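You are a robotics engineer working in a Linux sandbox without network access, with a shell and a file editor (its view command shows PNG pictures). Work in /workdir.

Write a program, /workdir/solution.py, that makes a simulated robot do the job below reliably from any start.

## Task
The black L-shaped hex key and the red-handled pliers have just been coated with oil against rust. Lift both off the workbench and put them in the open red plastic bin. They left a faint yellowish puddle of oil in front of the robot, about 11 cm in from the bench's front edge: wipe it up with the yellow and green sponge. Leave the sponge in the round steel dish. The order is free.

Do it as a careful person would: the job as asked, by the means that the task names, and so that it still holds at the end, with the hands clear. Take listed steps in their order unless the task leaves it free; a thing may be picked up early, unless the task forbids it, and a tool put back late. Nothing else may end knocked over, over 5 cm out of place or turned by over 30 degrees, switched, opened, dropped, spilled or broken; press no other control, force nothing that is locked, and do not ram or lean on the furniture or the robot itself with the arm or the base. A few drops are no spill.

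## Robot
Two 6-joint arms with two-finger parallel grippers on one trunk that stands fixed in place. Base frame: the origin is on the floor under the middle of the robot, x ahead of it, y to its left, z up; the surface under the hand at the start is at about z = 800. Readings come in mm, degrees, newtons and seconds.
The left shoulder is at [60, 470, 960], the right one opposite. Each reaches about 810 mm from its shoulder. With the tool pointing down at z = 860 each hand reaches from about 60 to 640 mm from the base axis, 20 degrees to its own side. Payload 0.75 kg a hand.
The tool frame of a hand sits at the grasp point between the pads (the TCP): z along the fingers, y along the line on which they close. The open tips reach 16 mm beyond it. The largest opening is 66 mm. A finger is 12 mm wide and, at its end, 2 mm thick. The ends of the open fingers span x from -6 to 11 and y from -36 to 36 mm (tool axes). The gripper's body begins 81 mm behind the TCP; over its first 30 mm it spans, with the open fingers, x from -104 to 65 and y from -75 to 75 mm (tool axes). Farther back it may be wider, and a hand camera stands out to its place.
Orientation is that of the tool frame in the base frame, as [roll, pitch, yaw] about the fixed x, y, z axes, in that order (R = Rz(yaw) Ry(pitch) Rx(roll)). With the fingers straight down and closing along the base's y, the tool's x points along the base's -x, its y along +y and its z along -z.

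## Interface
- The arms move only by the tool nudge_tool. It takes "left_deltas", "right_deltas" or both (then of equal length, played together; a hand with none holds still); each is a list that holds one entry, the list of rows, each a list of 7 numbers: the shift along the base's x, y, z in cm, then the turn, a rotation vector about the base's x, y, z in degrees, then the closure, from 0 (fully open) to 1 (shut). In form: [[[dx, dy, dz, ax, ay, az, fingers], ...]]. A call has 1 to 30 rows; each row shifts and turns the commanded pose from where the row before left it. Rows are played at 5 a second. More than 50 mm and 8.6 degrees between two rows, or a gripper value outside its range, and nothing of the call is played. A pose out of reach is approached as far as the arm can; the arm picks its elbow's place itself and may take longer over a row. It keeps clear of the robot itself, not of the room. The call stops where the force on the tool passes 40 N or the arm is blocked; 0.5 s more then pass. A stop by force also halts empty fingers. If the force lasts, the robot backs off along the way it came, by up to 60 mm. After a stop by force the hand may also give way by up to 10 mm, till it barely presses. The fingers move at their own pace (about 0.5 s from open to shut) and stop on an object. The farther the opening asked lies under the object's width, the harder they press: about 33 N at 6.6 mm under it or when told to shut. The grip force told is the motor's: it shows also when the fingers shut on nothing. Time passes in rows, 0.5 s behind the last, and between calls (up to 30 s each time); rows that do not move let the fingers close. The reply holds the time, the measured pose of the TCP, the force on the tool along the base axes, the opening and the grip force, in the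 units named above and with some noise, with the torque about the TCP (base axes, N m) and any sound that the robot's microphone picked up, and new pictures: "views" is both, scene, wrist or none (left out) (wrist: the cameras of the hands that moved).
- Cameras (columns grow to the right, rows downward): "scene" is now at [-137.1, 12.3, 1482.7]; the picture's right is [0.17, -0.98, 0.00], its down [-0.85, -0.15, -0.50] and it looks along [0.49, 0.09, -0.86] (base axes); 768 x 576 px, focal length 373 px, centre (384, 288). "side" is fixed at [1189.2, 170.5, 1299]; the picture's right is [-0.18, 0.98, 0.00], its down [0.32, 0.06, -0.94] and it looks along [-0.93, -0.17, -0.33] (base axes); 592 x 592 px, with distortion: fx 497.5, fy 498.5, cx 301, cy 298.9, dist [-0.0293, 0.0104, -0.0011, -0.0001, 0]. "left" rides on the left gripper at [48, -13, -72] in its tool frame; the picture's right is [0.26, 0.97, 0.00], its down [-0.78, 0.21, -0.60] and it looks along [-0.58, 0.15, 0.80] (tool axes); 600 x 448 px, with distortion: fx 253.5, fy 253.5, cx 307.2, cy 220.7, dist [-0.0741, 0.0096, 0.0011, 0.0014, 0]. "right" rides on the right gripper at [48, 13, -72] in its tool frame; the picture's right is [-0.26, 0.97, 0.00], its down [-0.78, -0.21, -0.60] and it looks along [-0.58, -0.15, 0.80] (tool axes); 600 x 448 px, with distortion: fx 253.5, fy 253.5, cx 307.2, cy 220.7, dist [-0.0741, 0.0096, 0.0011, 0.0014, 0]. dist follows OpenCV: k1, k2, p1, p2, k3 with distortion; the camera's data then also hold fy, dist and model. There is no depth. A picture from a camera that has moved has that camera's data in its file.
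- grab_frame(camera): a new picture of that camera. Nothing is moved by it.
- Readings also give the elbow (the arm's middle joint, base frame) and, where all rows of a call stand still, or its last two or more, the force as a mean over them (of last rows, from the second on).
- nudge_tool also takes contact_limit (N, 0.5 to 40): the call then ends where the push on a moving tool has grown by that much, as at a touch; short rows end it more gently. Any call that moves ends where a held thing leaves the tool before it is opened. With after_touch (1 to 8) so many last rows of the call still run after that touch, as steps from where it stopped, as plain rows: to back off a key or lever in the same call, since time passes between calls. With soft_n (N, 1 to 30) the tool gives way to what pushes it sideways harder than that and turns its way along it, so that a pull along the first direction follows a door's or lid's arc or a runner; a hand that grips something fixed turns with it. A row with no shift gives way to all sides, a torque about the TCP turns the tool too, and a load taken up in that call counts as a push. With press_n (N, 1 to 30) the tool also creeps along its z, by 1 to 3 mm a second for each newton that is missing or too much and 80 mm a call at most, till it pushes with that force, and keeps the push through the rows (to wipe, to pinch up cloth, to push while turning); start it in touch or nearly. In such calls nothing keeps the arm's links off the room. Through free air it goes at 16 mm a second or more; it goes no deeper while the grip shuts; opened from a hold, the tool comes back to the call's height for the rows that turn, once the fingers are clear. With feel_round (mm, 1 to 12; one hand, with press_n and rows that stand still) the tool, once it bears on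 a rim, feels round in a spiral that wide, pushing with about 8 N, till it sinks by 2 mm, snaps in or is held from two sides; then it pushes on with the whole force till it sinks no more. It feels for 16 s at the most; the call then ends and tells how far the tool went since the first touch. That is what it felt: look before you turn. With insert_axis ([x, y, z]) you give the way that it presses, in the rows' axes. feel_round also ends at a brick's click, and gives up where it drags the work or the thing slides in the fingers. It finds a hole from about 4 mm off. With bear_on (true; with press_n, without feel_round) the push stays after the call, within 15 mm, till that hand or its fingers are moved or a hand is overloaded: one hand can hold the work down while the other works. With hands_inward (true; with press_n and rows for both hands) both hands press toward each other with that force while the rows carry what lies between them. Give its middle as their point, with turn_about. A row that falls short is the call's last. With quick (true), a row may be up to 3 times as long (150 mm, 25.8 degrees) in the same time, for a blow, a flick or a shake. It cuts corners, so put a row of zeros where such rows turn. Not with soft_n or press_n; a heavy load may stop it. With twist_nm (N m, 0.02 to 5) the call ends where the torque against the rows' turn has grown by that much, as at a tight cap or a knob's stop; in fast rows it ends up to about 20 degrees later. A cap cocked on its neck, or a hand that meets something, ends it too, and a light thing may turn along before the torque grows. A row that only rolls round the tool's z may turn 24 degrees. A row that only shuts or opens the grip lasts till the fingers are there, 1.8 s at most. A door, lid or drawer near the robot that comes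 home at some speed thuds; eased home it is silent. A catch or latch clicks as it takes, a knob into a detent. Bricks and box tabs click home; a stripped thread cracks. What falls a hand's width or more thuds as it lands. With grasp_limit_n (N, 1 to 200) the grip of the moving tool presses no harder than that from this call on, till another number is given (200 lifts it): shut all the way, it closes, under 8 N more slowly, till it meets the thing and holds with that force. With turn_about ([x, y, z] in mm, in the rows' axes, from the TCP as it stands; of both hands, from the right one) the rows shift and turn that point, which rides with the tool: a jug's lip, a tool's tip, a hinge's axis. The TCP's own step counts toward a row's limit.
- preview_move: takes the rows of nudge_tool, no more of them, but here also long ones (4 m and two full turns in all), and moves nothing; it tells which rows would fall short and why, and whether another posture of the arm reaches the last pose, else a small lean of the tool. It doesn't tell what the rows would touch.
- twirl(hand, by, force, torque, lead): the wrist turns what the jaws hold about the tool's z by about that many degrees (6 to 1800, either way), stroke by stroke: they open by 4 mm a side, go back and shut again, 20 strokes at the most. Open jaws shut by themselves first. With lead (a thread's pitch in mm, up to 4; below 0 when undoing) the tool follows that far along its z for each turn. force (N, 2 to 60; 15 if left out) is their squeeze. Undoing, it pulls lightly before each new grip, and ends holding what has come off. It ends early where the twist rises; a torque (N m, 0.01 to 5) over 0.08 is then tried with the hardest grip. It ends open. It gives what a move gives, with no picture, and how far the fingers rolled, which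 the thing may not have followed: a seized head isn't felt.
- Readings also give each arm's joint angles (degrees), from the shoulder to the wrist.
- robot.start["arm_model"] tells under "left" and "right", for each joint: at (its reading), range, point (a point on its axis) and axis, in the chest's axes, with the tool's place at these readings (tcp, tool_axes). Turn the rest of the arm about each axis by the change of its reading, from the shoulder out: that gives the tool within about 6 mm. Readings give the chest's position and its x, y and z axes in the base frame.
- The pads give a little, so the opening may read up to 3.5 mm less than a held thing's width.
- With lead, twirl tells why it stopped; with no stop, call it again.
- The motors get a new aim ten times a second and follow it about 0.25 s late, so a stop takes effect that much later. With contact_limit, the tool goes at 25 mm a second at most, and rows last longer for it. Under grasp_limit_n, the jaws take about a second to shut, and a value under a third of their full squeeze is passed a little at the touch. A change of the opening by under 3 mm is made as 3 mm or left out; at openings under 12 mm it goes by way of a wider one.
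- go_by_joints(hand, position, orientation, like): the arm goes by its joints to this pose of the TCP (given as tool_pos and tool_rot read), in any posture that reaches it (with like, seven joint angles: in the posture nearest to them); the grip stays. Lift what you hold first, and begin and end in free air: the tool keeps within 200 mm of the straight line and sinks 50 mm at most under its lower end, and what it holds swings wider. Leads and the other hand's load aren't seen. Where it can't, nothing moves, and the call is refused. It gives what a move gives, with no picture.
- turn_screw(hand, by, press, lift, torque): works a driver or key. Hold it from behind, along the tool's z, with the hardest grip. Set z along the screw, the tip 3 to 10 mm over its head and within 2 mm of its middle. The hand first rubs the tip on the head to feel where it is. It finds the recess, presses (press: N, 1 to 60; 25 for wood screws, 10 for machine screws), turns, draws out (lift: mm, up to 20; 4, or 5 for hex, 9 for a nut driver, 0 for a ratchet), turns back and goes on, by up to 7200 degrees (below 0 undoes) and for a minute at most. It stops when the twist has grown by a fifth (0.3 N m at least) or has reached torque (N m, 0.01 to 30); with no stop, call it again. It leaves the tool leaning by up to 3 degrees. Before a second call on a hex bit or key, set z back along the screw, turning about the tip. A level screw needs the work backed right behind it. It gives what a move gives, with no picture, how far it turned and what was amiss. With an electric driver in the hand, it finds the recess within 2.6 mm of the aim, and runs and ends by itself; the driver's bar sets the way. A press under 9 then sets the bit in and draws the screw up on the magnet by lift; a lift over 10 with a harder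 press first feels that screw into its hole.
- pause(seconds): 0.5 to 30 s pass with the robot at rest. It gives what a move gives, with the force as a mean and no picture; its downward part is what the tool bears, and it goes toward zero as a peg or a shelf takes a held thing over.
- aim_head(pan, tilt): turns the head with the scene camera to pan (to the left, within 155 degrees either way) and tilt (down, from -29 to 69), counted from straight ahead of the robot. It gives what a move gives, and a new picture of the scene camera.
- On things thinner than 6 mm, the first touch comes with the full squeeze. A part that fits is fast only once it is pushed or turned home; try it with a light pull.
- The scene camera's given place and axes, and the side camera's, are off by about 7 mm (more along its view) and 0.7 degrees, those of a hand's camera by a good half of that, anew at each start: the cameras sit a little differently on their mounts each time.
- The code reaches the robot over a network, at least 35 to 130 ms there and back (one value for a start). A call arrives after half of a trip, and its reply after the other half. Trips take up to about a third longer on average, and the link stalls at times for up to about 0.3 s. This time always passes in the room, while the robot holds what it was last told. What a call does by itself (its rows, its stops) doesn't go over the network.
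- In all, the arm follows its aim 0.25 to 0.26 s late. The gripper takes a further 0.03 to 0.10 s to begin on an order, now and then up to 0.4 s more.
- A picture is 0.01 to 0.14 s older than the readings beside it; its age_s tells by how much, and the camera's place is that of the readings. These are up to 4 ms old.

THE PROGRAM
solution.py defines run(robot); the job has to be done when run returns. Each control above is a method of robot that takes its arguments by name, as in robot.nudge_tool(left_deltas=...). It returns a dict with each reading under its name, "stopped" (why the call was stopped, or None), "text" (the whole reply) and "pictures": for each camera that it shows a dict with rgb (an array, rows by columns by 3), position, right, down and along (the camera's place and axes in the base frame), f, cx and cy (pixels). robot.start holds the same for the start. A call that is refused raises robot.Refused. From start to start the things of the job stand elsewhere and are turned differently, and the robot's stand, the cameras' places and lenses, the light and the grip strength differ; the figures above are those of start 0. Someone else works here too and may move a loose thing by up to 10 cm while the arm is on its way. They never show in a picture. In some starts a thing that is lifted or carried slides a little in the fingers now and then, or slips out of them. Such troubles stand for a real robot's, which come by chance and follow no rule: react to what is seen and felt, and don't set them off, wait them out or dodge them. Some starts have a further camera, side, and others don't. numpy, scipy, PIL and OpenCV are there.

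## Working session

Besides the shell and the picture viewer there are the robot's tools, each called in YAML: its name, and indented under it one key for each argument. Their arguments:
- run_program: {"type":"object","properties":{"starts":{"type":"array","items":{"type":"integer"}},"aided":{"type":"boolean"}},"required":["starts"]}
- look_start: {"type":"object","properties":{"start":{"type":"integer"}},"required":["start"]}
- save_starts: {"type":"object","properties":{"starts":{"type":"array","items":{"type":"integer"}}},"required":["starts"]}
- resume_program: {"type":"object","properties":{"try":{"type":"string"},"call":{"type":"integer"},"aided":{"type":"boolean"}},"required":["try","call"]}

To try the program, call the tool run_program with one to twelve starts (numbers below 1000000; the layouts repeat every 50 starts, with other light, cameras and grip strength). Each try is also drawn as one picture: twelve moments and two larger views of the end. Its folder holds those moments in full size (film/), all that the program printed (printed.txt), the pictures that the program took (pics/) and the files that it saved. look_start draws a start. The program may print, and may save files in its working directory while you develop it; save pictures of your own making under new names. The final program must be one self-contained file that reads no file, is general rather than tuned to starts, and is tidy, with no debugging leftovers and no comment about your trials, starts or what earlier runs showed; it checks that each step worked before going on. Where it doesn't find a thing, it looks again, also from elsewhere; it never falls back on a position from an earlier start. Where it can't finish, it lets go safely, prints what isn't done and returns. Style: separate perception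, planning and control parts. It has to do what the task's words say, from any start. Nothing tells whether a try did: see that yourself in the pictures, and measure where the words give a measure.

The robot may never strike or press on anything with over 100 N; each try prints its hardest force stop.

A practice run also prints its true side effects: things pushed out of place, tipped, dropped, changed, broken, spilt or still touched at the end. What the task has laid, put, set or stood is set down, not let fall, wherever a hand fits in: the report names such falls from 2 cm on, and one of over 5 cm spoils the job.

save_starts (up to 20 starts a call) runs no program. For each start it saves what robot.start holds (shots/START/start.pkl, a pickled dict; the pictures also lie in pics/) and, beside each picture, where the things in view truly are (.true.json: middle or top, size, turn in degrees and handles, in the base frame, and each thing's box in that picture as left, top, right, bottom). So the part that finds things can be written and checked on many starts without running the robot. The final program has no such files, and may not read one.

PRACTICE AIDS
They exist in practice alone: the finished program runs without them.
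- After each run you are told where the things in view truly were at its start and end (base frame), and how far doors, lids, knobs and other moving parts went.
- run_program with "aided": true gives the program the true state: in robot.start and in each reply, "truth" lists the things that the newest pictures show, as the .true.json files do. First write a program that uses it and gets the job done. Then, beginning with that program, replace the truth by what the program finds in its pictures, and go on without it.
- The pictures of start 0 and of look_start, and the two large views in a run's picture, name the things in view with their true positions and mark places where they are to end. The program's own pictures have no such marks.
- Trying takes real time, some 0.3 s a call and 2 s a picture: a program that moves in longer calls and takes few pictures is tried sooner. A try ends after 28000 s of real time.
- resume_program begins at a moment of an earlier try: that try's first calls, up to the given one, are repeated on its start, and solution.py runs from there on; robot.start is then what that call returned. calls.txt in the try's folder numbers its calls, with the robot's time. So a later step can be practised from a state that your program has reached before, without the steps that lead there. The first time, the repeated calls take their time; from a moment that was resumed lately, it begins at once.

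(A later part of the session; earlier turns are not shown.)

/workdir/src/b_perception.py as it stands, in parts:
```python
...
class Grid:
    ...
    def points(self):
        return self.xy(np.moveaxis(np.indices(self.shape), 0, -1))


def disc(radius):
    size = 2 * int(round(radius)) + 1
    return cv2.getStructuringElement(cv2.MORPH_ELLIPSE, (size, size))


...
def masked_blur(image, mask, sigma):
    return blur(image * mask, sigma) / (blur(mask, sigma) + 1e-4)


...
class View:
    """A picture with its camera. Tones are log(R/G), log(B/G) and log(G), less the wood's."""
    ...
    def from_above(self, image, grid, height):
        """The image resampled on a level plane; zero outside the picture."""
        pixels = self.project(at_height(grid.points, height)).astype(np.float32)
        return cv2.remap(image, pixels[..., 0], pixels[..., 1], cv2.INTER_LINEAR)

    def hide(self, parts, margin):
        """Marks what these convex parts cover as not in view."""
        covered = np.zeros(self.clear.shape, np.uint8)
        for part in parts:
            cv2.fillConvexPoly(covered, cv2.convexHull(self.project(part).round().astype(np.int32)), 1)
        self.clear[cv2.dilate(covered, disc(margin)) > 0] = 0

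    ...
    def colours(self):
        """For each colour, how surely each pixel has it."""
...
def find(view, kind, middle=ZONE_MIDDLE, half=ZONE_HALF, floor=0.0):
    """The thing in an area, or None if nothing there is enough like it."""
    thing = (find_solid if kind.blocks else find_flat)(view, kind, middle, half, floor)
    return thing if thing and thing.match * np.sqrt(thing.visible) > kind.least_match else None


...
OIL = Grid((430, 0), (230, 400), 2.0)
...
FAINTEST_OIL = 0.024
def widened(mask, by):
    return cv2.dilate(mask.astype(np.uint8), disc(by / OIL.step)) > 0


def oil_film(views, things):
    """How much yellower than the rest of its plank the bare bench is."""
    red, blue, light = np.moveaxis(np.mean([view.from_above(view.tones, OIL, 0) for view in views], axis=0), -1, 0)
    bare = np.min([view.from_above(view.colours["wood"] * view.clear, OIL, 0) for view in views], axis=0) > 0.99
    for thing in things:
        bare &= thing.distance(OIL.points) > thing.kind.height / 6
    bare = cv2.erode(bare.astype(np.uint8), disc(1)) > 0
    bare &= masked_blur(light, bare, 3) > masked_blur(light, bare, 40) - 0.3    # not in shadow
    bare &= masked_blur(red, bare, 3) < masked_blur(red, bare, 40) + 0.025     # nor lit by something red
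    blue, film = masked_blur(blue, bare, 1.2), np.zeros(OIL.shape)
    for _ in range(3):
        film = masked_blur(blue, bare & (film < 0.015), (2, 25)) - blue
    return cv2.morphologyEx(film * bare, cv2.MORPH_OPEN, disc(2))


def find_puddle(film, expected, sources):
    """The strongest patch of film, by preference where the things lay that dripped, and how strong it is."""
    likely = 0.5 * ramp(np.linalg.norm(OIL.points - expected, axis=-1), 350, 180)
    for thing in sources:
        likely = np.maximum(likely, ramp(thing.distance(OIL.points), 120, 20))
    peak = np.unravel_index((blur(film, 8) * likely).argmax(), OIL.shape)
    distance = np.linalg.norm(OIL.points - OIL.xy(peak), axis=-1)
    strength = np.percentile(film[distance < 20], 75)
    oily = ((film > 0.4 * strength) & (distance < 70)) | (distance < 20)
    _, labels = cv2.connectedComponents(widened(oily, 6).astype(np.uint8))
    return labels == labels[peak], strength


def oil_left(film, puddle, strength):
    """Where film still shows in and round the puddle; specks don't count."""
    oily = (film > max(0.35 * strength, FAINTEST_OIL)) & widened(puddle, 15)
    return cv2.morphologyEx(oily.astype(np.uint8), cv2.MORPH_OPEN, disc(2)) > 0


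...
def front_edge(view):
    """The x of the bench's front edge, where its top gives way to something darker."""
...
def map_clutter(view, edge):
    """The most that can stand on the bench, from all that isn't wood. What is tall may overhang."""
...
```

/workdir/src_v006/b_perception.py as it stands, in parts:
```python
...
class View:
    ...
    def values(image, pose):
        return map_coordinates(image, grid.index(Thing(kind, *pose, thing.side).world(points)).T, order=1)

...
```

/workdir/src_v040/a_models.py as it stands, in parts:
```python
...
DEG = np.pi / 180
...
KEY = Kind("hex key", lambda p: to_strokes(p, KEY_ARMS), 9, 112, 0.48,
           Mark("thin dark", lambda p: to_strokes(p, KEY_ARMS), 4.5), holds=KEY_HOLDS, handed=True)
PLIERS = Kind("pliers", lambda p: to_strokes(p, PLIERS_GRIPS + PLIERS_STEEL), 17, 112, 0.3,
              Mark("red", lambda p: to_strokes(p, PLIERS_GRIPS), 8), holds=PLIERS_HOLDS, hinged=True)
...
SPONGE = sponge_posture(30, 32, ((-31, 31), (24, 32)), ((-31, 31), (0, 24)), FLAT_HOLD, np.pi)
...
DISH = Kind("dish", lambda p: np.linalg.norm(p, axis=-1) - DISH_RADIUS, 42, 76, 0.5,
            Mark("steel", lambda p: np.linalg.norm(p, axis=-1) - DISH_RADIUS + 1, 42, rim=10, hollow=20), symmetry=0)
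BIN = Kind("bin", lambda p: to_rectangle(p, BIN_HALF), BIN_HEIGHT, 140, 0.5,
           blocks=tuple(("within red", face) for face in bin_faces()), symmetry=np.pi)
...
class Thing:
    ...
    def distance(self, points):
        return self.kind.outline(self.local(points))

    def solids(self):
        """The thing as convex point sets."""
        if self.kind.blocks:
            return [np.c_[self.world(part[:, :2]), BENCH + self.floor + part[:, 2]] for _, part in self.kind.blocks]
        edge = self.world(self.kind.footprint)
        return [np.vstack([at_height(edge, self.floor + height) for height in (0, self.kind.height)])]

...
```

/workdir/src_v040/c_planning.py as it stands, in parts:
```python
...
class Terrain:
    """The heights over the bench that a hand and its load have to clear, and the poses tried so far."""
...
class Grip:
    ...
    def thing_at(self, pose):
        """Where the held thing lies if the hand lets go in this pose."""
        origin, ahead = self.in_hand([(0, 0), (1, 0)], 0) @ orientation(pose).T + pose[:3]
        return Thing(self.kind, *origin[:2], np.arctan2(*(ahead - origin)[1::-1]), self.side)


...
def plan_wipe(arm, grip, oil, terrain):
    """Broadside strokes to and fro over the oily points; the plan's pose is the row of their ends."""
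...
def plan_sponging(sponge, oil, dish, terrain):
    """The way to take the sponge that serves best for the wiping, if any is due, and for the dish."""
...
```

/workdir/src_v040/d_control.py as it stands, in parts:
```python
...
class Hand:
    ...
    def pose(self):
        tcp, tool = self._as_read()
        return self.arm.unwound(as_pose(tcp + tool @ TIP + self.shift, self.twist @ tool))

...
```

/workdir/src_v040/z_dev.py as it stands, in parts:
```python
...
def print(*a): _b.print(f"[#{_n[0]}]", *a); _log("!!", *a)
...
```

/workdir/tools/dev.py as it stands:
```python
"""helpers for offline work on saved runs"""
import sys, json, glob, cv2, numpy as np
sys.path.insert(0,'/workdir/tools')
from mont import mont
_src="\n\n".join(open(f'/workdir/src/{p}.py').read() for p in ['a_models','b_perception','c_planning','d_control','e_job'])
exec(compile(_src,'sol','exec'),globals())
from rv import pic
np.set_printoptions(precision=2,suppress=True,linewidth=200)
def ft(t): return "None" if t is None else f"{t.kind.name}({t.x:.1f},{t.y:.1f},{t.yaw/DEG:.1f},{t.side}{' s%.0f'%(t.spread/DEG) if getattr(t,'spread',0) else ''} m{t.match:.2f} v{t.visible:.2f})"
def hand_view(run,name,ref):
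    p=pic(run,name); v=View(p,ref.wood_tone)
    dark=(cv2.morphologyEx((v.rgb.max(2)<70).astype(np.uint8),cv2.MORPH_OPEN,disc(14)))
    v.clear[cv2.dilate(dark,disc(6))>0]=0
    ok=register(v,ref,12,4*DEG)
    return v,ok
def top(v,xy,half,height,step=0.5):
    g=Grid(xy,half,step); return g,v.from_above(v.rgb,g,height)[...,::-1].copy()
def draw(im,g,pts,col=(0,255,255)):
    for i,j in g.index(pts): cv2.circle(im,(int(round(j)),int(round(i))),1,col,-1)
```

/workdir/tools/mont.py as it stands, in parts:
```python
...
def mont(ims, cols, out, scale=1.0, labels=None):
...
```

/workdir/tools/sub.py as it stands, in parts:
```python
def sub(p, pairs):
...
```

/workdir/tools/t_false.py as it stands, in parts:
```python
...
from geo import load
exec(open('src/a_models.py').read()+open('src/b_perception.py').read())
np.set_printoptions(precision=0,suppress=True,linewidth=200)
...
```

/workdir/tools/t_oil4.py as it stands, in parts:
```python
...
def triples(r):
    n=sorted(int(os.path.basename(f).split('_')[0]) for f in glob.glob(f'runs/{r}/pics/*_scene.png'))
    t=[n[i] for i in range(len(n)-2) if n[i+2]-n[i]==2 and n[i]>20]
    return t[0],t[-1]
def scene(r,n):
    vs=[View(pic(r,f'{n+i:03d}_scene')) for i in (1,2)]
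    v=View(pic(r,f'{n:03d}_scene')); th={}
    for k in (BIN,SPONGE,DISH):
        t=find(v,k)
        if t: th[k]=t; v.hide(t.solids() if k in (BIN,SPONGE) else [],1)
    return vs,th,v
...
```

View /workdir/view/m.png

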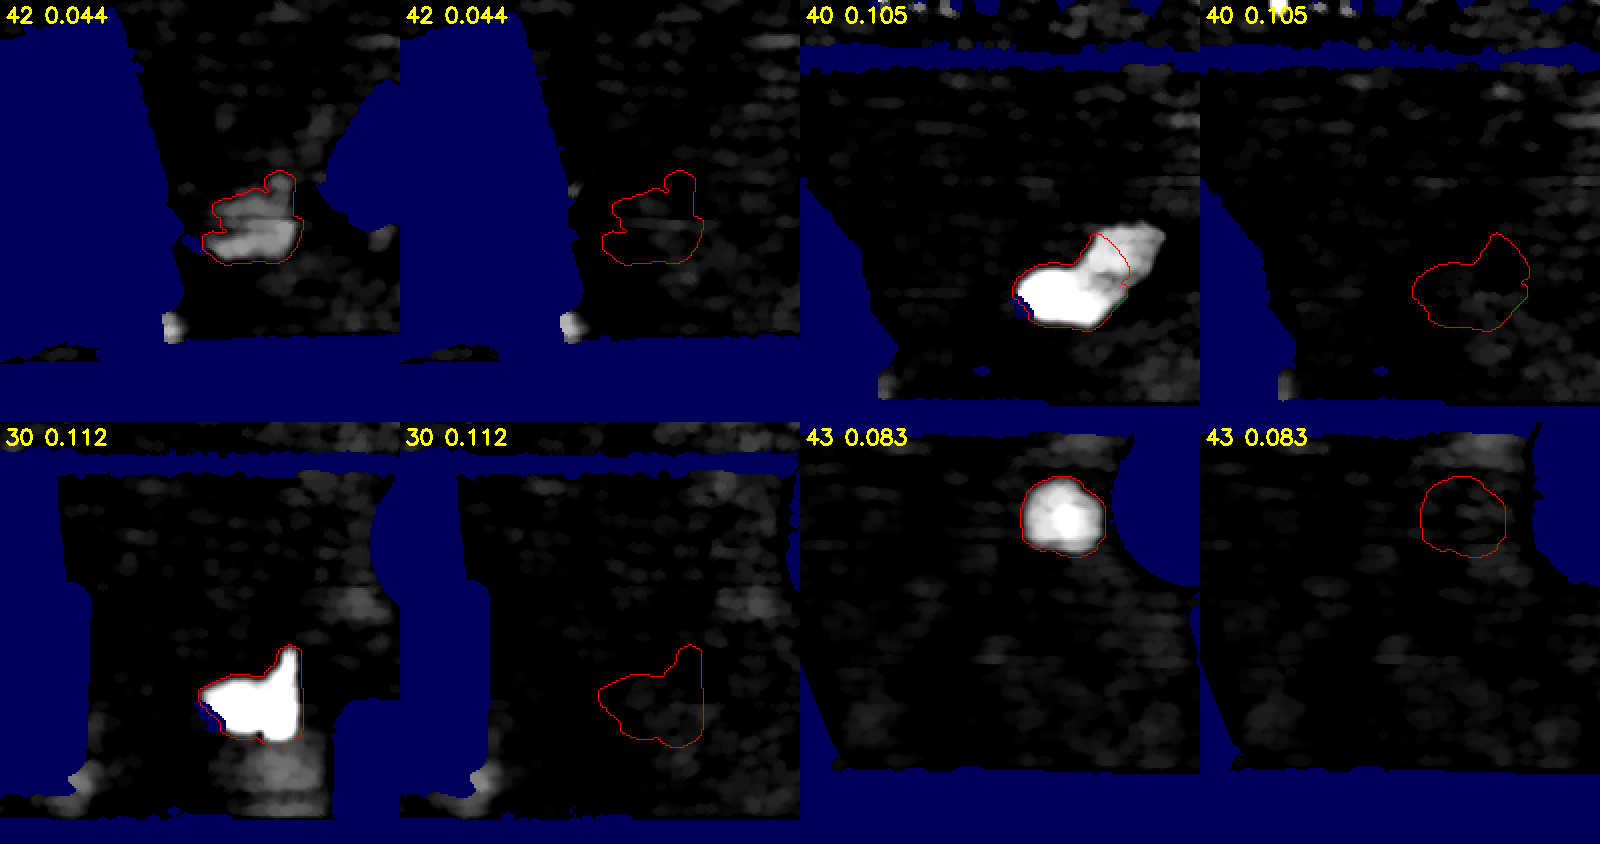

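```bash
cd /workdir; cat > tools/t_oil5.py <<'P'
import sys,os; sys.path.insert(0,'tools')
from t_oil4 import *
def ref_of(r):
    n=sorted(int(os.path.basename(f).split('_')[0]) for f in glob.glob(f'runs/{r}/pics/*_scene.png'))
    k=[n[i+1] for i in range(len(n)-1) if n[i+1]-n[i]==1 and n[i]<20][-1]
    k=min(k,[n[i+1] for i in range(len(n)-1) if n[i+1]-n[i]==1 and n[i]<20][1]) if len([1 for i in range(len(n)-1) if n[i+1]-n[i]==1 and n[i]<20])>1 else k
    v=View(pic(r,f'{k:03d}_scene')); th=[]
    for kind in (BIN,SPONGE,DISH,PLIERS,KEY):
        t=find(v,kind)
        if t: th.append(t); v.hide(t.solids() if kind in (BIN,SPONGE) else [],1)
    return v,th
def bare_in(v): return v.from_above(v.colours['wood'],OIL,0)>0.99
def diff_film(vs,ref):
    now=np.mean([v.from_above(v.tones,OIL,0) for v in vs],axis=0)-ref.from_above(ref.tones,OIL,0)
    bare=np.min([bare_in(v) for v in vs+[ref]],axis=0)
    bare=cv2.erode(bare.astype(np.uint8),disc(1))>0
    red,blue,light=[masked_blur(now[...,i],bare,1.5) for i in range(3)]
    out=[]
    for c in (red,blue,light):
        out.append((c-np.median(c[bare]))*bare)
    return out,bare
if __name__=='__main__':
    ims=[];lab=[]
    for r in sys.argv[1:]:
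        ref,_=ref_of(r)
        for n in triples(r):
            vs,th,v=scene(r,n)
            (red,blue,light),bare=diff_film(vs,ref)
            for c,s in ((-blue,0.06),(red,0.06)):
                im=cv2.cvtColor(np.clip(128+c/s*128,0,255).astype(np.uint8),cv2.COLOR_GRAY2BGR); im[~bare]=(90,0,0)
                im=cv2.resize(im,None,fx=1.5,fy=1.5,interpolation=0)
                ims.append(im[::-1,::-1][50:,170:490].copy()); lab.append(f'{r[-2:]}')
    mont(ims,4,'view/m.png',1,lab)
P
python tools/t_oil5.py 042_start42 042_start40 040_start30 040_start33 041_start39
```

```text
(no output)
```

View /workdir/view/m.png

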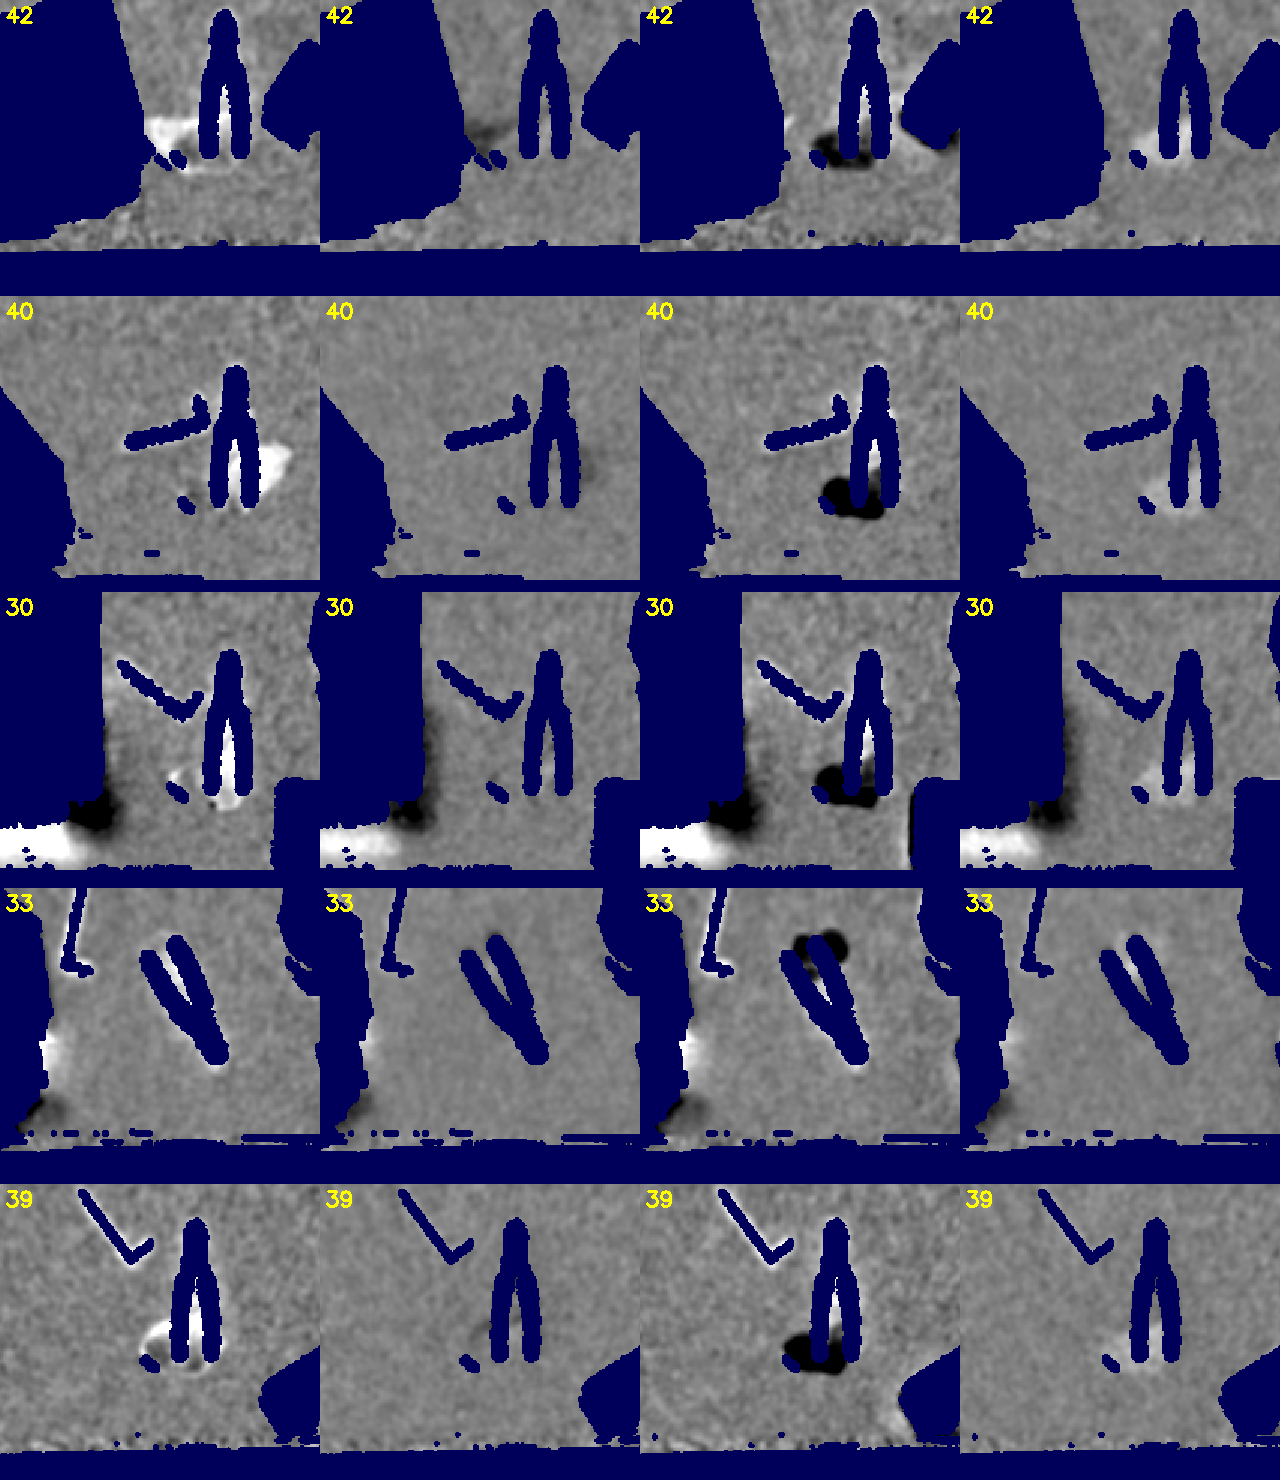

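```bash
cd /workdir; cat > /tmp/ed.py <<'P'
import sys
sys.path.insert(0,'tools')
from sub import sub
sub('src/b_perception.py',[
('''def oil_film(views, things):
    """How much yellower than the rest of its plank the bare bench is."""
    red, blue, light = np.moveaxis(np.mean([view.from_above(view.tones, OIL, 0) for view in views], axis=0), -1, 0)
    bare = np.min([view.from_above(view.colours["wood"] * view.clear, OIL, 0) for view in views], axis=0) > 0.99
    for thing in things:
        bare &= thing.distance(OIL.points) > thing.kind.height / 6
    bare = cv2.erode(bare.astype(np.uint8), disc(1)) > 0
''','''def bench_tones(views):
    return np.moveaxis(np.mean([view.from_above(view.tones, OIL, 0) for view in views], axis=0), -1, 0)


def bare_bench(views, things):
    bare = np.min([view.from_above(view.colours["wood"] * view.clear, OIL, 0) for view in views], axis=0) > 0.99
    for thing in things:
        bare &= thing.distance(OIL.points) > thing.kind.height / 6
    return cv2.erode(bare.astype(np.uint8), disc(1)) > 0


def oil_film(views, things):
    """How much yellower than the rest of its plank the bare bench is."""
    (red, blue, light), bare = bench_tones(views), bare_bench(views, things)
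'''),
('''def find_puddle(''','''def oil_smears(views, first, things):
    """Where the bench has grown yellower, and no redder, since the first view: a moved tool drags oil along."""
    change, bare = bench_tones(views) - bench_tones([first]), bare_bench([*views, first], things)
    red, blue, _ = (masked_blur(tone - np.median(tone[bare]), bare, 1.5) for tone in change)
    return cv2.morphologyEx((bare & (blue < -0.03) & (red < 0)).astype(np.uint8), cv2.MORPH_OPEN, disc(1)) > 0


def find_puddle('''),
('''    oily = ((film > 0.4 * strength) & (distance < 70)) | (distance < 20)
''','''    least = np.maximum(0.4 * strength, 1.5 * FAINTEST_OIL * (distance > 70))
    oily = ((film > least) & (distance < 150)) | (distance < 20)
''')])
P
python /tmp/ed.py; cat > tools/t_oil6.py <<'P'
import sys,os; sys.path.insert(0,'tools')
from t_oil5 import *
ims=[];lab=[]
for r in sys.argv[1:]:
    try: tr=triples(r)
    except IndexError: continue
    ref,th0=ref_of(r)
    for t in th0: ref.hide(t.solids(),3)
    m=None; line=r
    for n in tr:
        vs,th,v=scene(r,n)
        film=oil_film(vs,th.values()); sm=oil_smears(vs,ref,th.values())
        if m is None: m,level=find_puddle(film,np.array([front_edge(v)+110,0]),[t for t in th0 if t.kind in (KEY,PLIERS)]); line+=f' puddle {m.sum()*4} str {level:.3f}'
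        line+=f' | smear out of puddle <60:{(sm&~m&widened(m,60)).sum()*4} <120:{(sm&~m&widened(m,120)).sum()*4} in {(sm&m).sum()*4}'
        im=cv2.cvtColor(np.clip(film/0.08*255,0,255).astype(np.uint8),cv2.COLOR_GRAY2BGR); im[film==0]=(90,0,0); im[sm]=(0,255,0)
        cv2.drawContours(im,cv2.findContours(m.astype(np.uint8),cv2.RETR_EXTERNAL,cv2.CHAIN_APPROX_NONE)[0],-1,(0,0,255),1)
        ims.append(im[::-1,::-1][20:,110:330].copy()); lab.append(r[9:])
    print(line,flush=True)
mont(ims,8,'view/m.png',1,lab)
P
python tools/t_oil6.py $(ls runs | grep -E '^0(38|39|40|41|42)_')
```

```text
038_start104 puddle 5972 str 0.110 | smear out of puddle <60:0 <120:0 in 0 | smear out of puddle <60:0 <120:0 in 0
038_start106 puddle 6348 str 0.083 | smear out of puddle <60:0 <120:0 in 0 | smear out of puddle <60:0 <120:0 in 0
038_start117 puddle 7448 str 0.106 | smear out of puddle <60:0 <120:0 in 1200 | smear out of puddle <60:0 <120:0 in 0
038_start124 puddle 4928 str 0.057 | smear out of puddle <60:0 <120:0 in 0 | smear out of puddle <60:0 <120:0 in 0
038_start125 puddle 6528 str 0.100 | smear out of puddle <60:0 <120:0 in 168 | smear out of puddle <60:0 <120:0 in 0
038_start253 puddle 6000 str 0.066 | smear out of puddle <60:0 <120:0 in 56 | smear out of puddle <60:0 <120:0 in 0
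039_start105 puddle 5952 str 0.117 | smear out of puddle <60:0 <120:0 in 0 | smear out of puddle <60:0 <120:0 in 0
039_start107 puddle 6892 str 0.110 | smear out of puddle <60:4 <120:4 in 156 | smear out of puddle <60:0 <120:0 in 0
039_start109 puddle 7432 str 0.088 | smear out of puddle <60:0 <120:0 in 392 | smear out of puddle <60:0 <120:0 in 0
039_start158 puddle 6448 str 0.102 | smear out of puddle <60:0 <120:0 in 192 | smear out of puddle <60:0 <120:0 in 0
039_start161 puddle 7032 str 0.059 | smear out of puddle <60:0 <120:0 in 0 | smear out of puddle <60:0 <120:0 in 0
039_start163 puddle 5440 str 0.082 | smear out of puddle <60:0 <120:0 in 0 | smear out of puddle <60:0 <120:0 in 0
040_start30 puddle 6944 str 0.112 | smear out of puddle <60:0 <120:0 in 268 | smear out of puddle <60:0 <120:0 in 0
040_start31 puddle 7280 str 0.105 | smear out of puddle <60:0 <120:0 in 0 | smear out of puddle <60:0 <120:0 in 0
040_start32 puddle 6084 str 0.117 | smear out of puddle <60:0 <120:0 in 0 | smear out of puddle <60:0 <120:0 in 0
040_start33 puddle 5592 str 0.096 | smear out of puddle <60:0 <120:0 in 0 | smear out of puddle <60:0 <120:0 in 0
040_start34 puddle 6036 str 0.070 | smear out of puddle <60:0 <120:0 in 0 | smear out of puddle <60:0 <120:0 in 0
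041_start35 puddle 5912 str 0.092 | smear out of puddle <60:0 <120:0 in 0 | smear out of puddle <60:0 <120:0 in 0
041_start36 puddle 6560 str 0.104 | smear out of puddle <60:0 <120:0 in 124 | smear out of puddle <60:0 <120:0 in 0
041_start37 puddle 6620 str 0.081 | smear out of puddle <60:0 <120:0 in 148 | smear out of puddle <60:0 <120:0 in 0
041_start38 puddle 6468 str 0.090 | smear out of puddle <60:0 <120:0 in 400 | smear out of puddle <60:0 <120:0 in 0
041_start39 puddle 8092 str 0.094 | smear out of puddle <60:0 <120:0 in 452 | smear out of puddle <60:0 <120:0 in 0
042_start40 puddle 9516 str 0.105 | smear out of puddle <60:124 <120:124 in 1108 | smear out of puddle <60:0 <120:0 in 0
042_start41 puddle 6572 str 0.120 | smear out of puddle <60:0 <120:0 in 196 | smear out of puddle <60:0 <120:0 in 0
042_start42 puddle 6536 str 0.044 | smear out of puddle <60:1740 <120:1740 in 232 | smear out of puddle <60:0 <120:0 in 0
042_start43 puddle 5596 str 0.083 | smear out of puddle <60:0 <120:0 in 0 | smear out of puddle <60:0 <120:0 in 0
042_start44 puddle 4596 str 0.060 | smear out of puddle <60:0 <120:0 in 0 | smear out of puddle <60:0 <120:0 in 0
```

View /workdir/view/m.png

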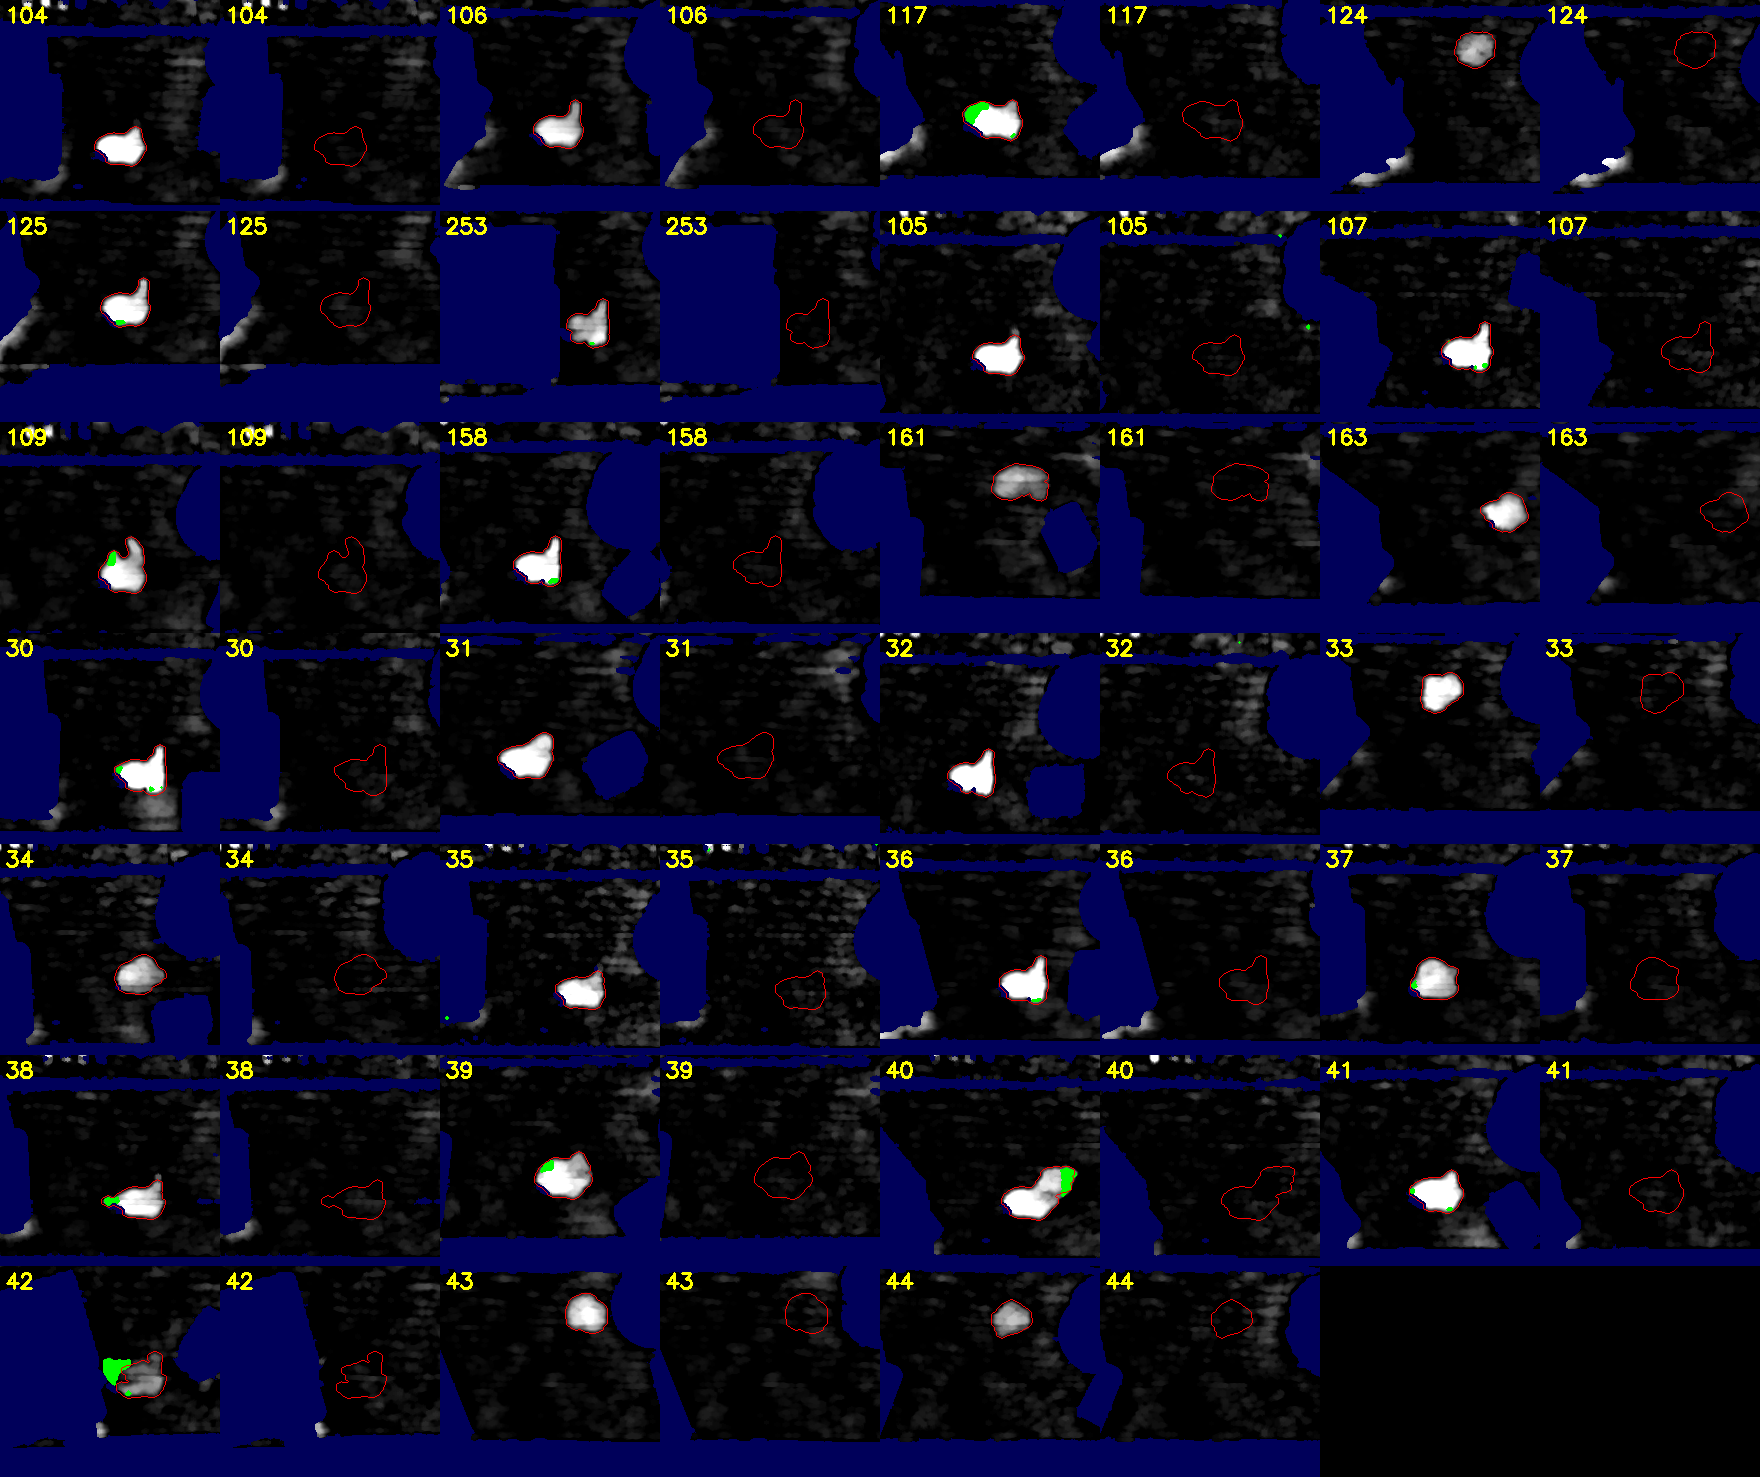

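```bash
cd /workdir; cat > tools/t_oil7.py <<'P'
import sys,os,time; sys.path.insert(0,'tools')
from t_oil5 import *
r='042_start42'
ref,th0=ref_of(r)
for t in th0: ref.hide(t.solids(),3)
edge=front_edge(ref); clutter=map_clutter(ref,edge)
vs,th,v=scene(r,triples(r)[0])
film=oil_film(vs,th.values()); sm=oil_smears(vs,ref,th.values())
m,level=find_puddle(film,np.array([edge+110,0]),[t for t in th0 if t.kind in (KEY,PLIERS)])
bare=bare_bench(vs,th.values())
free=np.all([t.distance(OIL.points)>5 for t in th.values()],axis=0)
full=m|sm
sets={'old':widened(m,8),'smear':widened(full,8),'blind':(widened(full,8)|widened(sm,25))&free}
# close views
ims=[];lab=[]
for n in ('438_right','440_right'):
    hv,ok=hand_view('043_start42',n,ref); hv.hide(th[BIN].solids(),4)
    f=oil_film([hv],[th[BIN]])
    im=cv2.cvtColor(np.clip(f/0.08*255,0,255).astype(np.uint8),cv2.COLOR_GRAY2BGR); im[f==0]=(90,0,0)
    rest=oil_left(f,full,level); print(n,ok,rest.sum()*4); im[rest]=(0,255,0)
    ims.append(cv2.resize(im[::-1,::-1][60:,140:300],None,fx=3,fy=3,interpolation=0)); lab.append(n)
sets['rest']=widened(np.linalg.norm(OIL.points-(408,-22),axis=-1)<14,10)&free
terrain=Terrain(edge,clutter,[t for k,t in th.items() if k!=SPONGE])
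for name,s in sets.items():
    oil=OIL.points[s]; t0=time.process_time()
    p=plan_sponging(th[SPONGE],oil,th[DISH],terrain); w=plan_wipe(p.arm,p.grip,oil,terrain)
    print(name,p.arm.name,'pick',round(p.cost,1),p.grip.hold.point,p.grip.turn/DEG,p.grip.lean/DEG,'wipe',round(w.cost,1),w.pose[0,0,3]/DEG,round(time.process_time()-t0,1))
    im=hv.from_above(hv.rgb,OIL,0)[...,::-1].copy(); cov=np.zeros(OIL.shape,bool)
    for a,b in w.pose:
        for q in np.linspace(a,b,30): cov|=p.grip.thing_at(q).distance(OIL.points)<0
    im=cv2.resize(im,None,fx=3,fy=3)
    for mask,col in ((s,(0,0,255)),(cov,(0,255,0)),(th[BIN].distance(OIL.points)<0,(255,255,0))):
        cv2.drawContours(im,cv2.findContours(cv2.resize(mask.astype(np.uint8),None,fx=3,fy=3,interpolation=0),cv2.RETR_EXTERNAL,cv2.CHAIN_APPROX_NONE)[0],-1,col,1)
    ims.append(im[::-1,::-1][180:,420:900].copy()); lab.append(name)
mont(ims,3,'view/m.png',1,lab)
P
python tools/t_oil7.py
```

```text
438_right True 1452
440_right True 3616
old right pick 2.8 (0, 0) 180.0 -16.0 wipe 1.5 420.0 7.9
smear right pick 6.0 (0, 0) 180.0 8.0 wipe 5.3 285.0 12.0
blind right pick 15.4 (0, 0) 180.0 8.0 wipe 14.7 285.0 17.0Traceback (most recent call last):
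  File "/workdir/tools/t_oil7.py", line 27, in <module>
    print(name,p.arm.name,'pick',round(p.cost,1),p.grip.hold.point,p.grip.turn/DEG,p.grip.lean/DEG,'wipe',round(w.cost,1),w.pose[0,0,3]/DEG,round(time.process_time()-t0,1))
                                                                                                                          ~~~~~~^^^^^^^
TypeError: 'NoneType' object is not subscriptable
```

View /workdir/view/m.png

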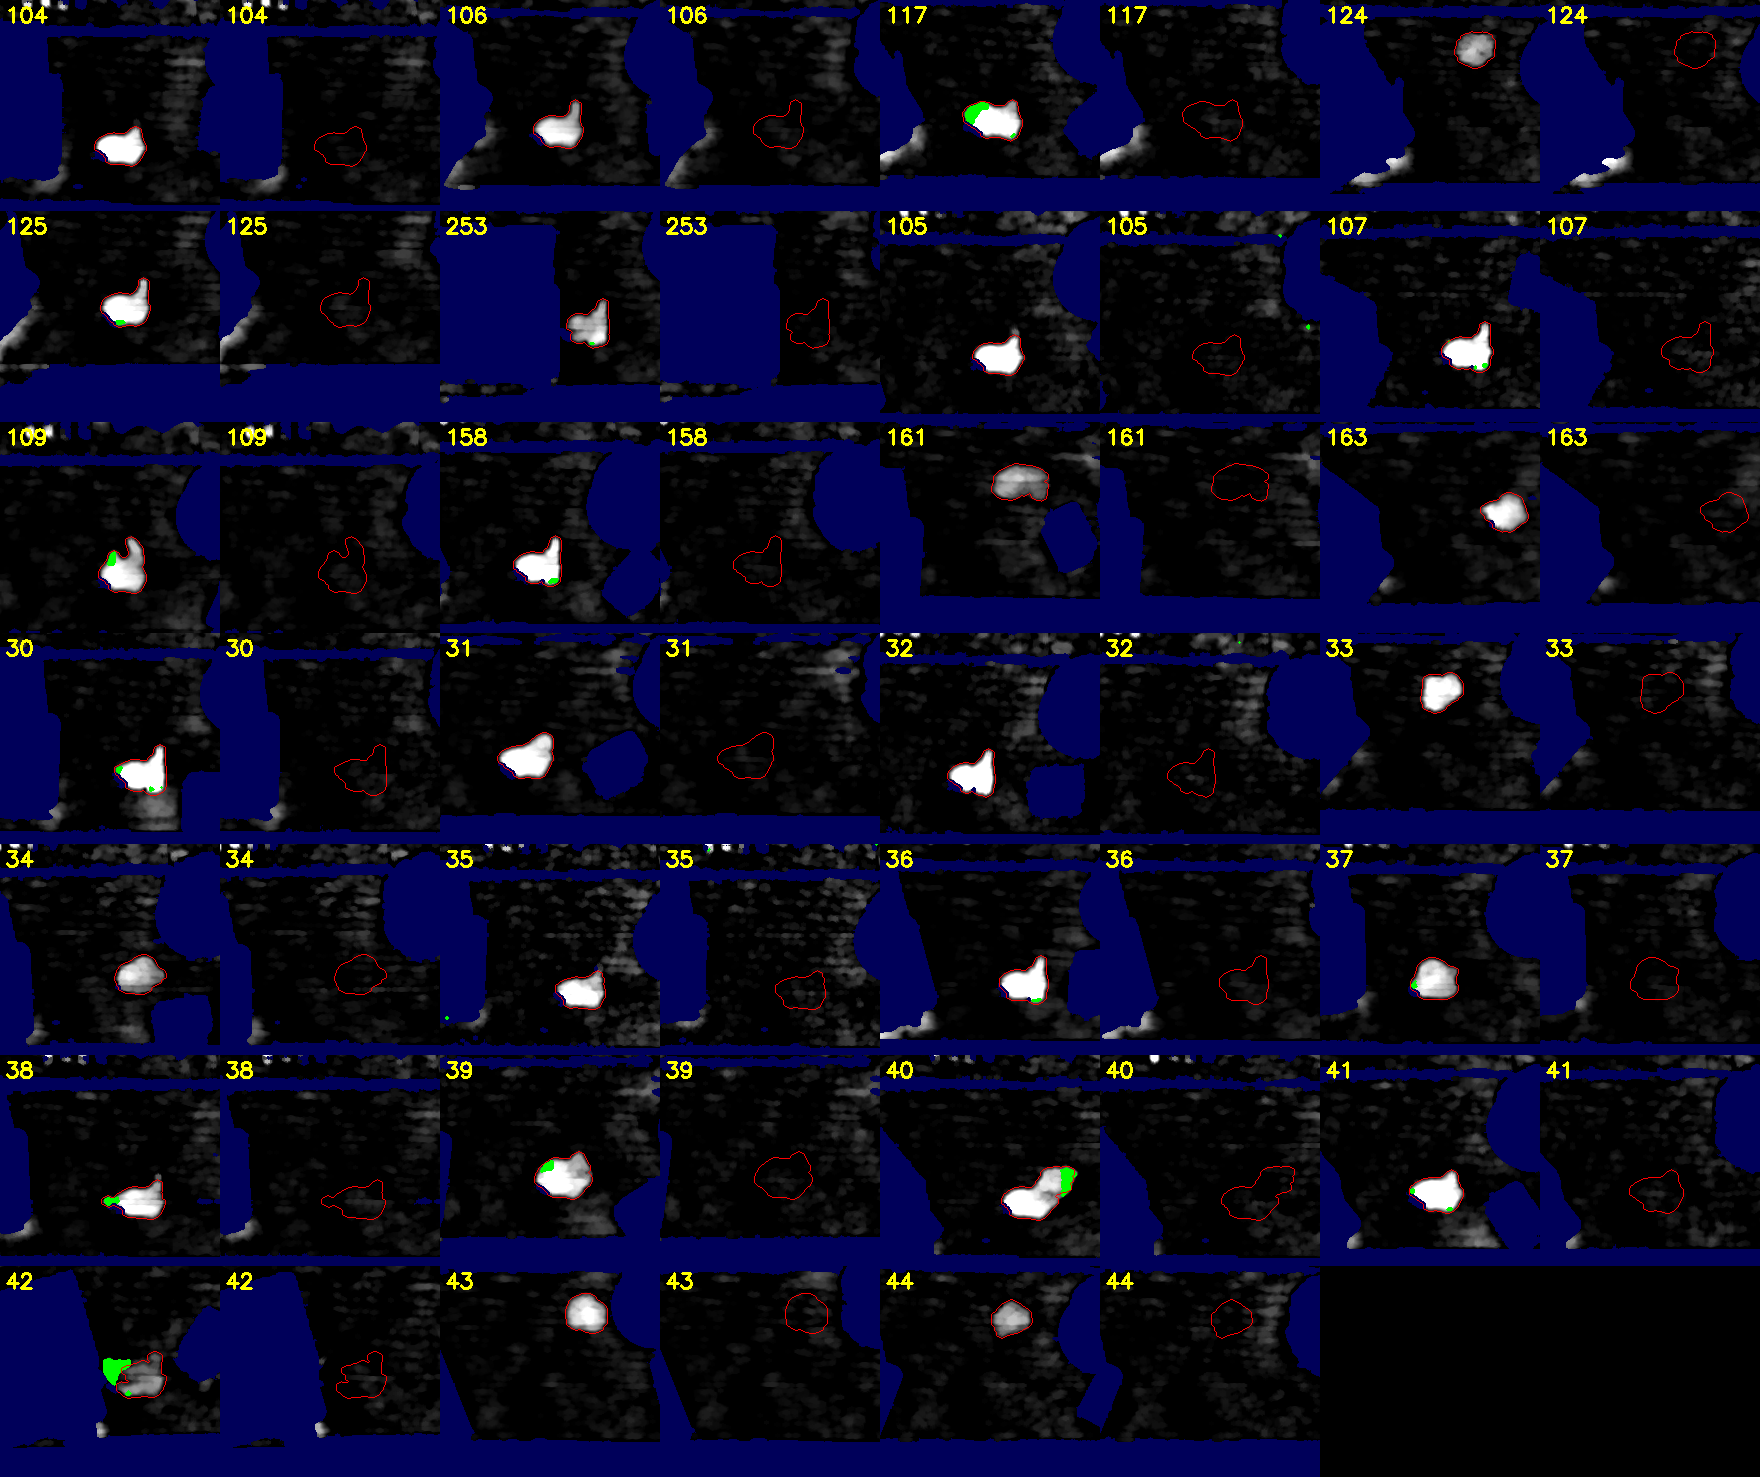

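```bash
cd /workdir; sed -i "s/^    print(name,p.arm.name/    if not w: print(name,'no plan'); continue\n    print(name,p.arm.name/" tools/t_oil7.py; python tools/t_oil7.py
```

```text
438_right True 1452
440_right True 3616
old right pick 2.8 (0, 0) 180.0 -16.0 wipe 1.5 420.0 8.4
smear right pick 6.0 (0, 0) 180.0 8.0 wipe 5.3 285.0 11.7
blind right pick 15.4 (0, 0) 180.0 8.0 wipe 14.7 285.0 16.3
rest no plan
```

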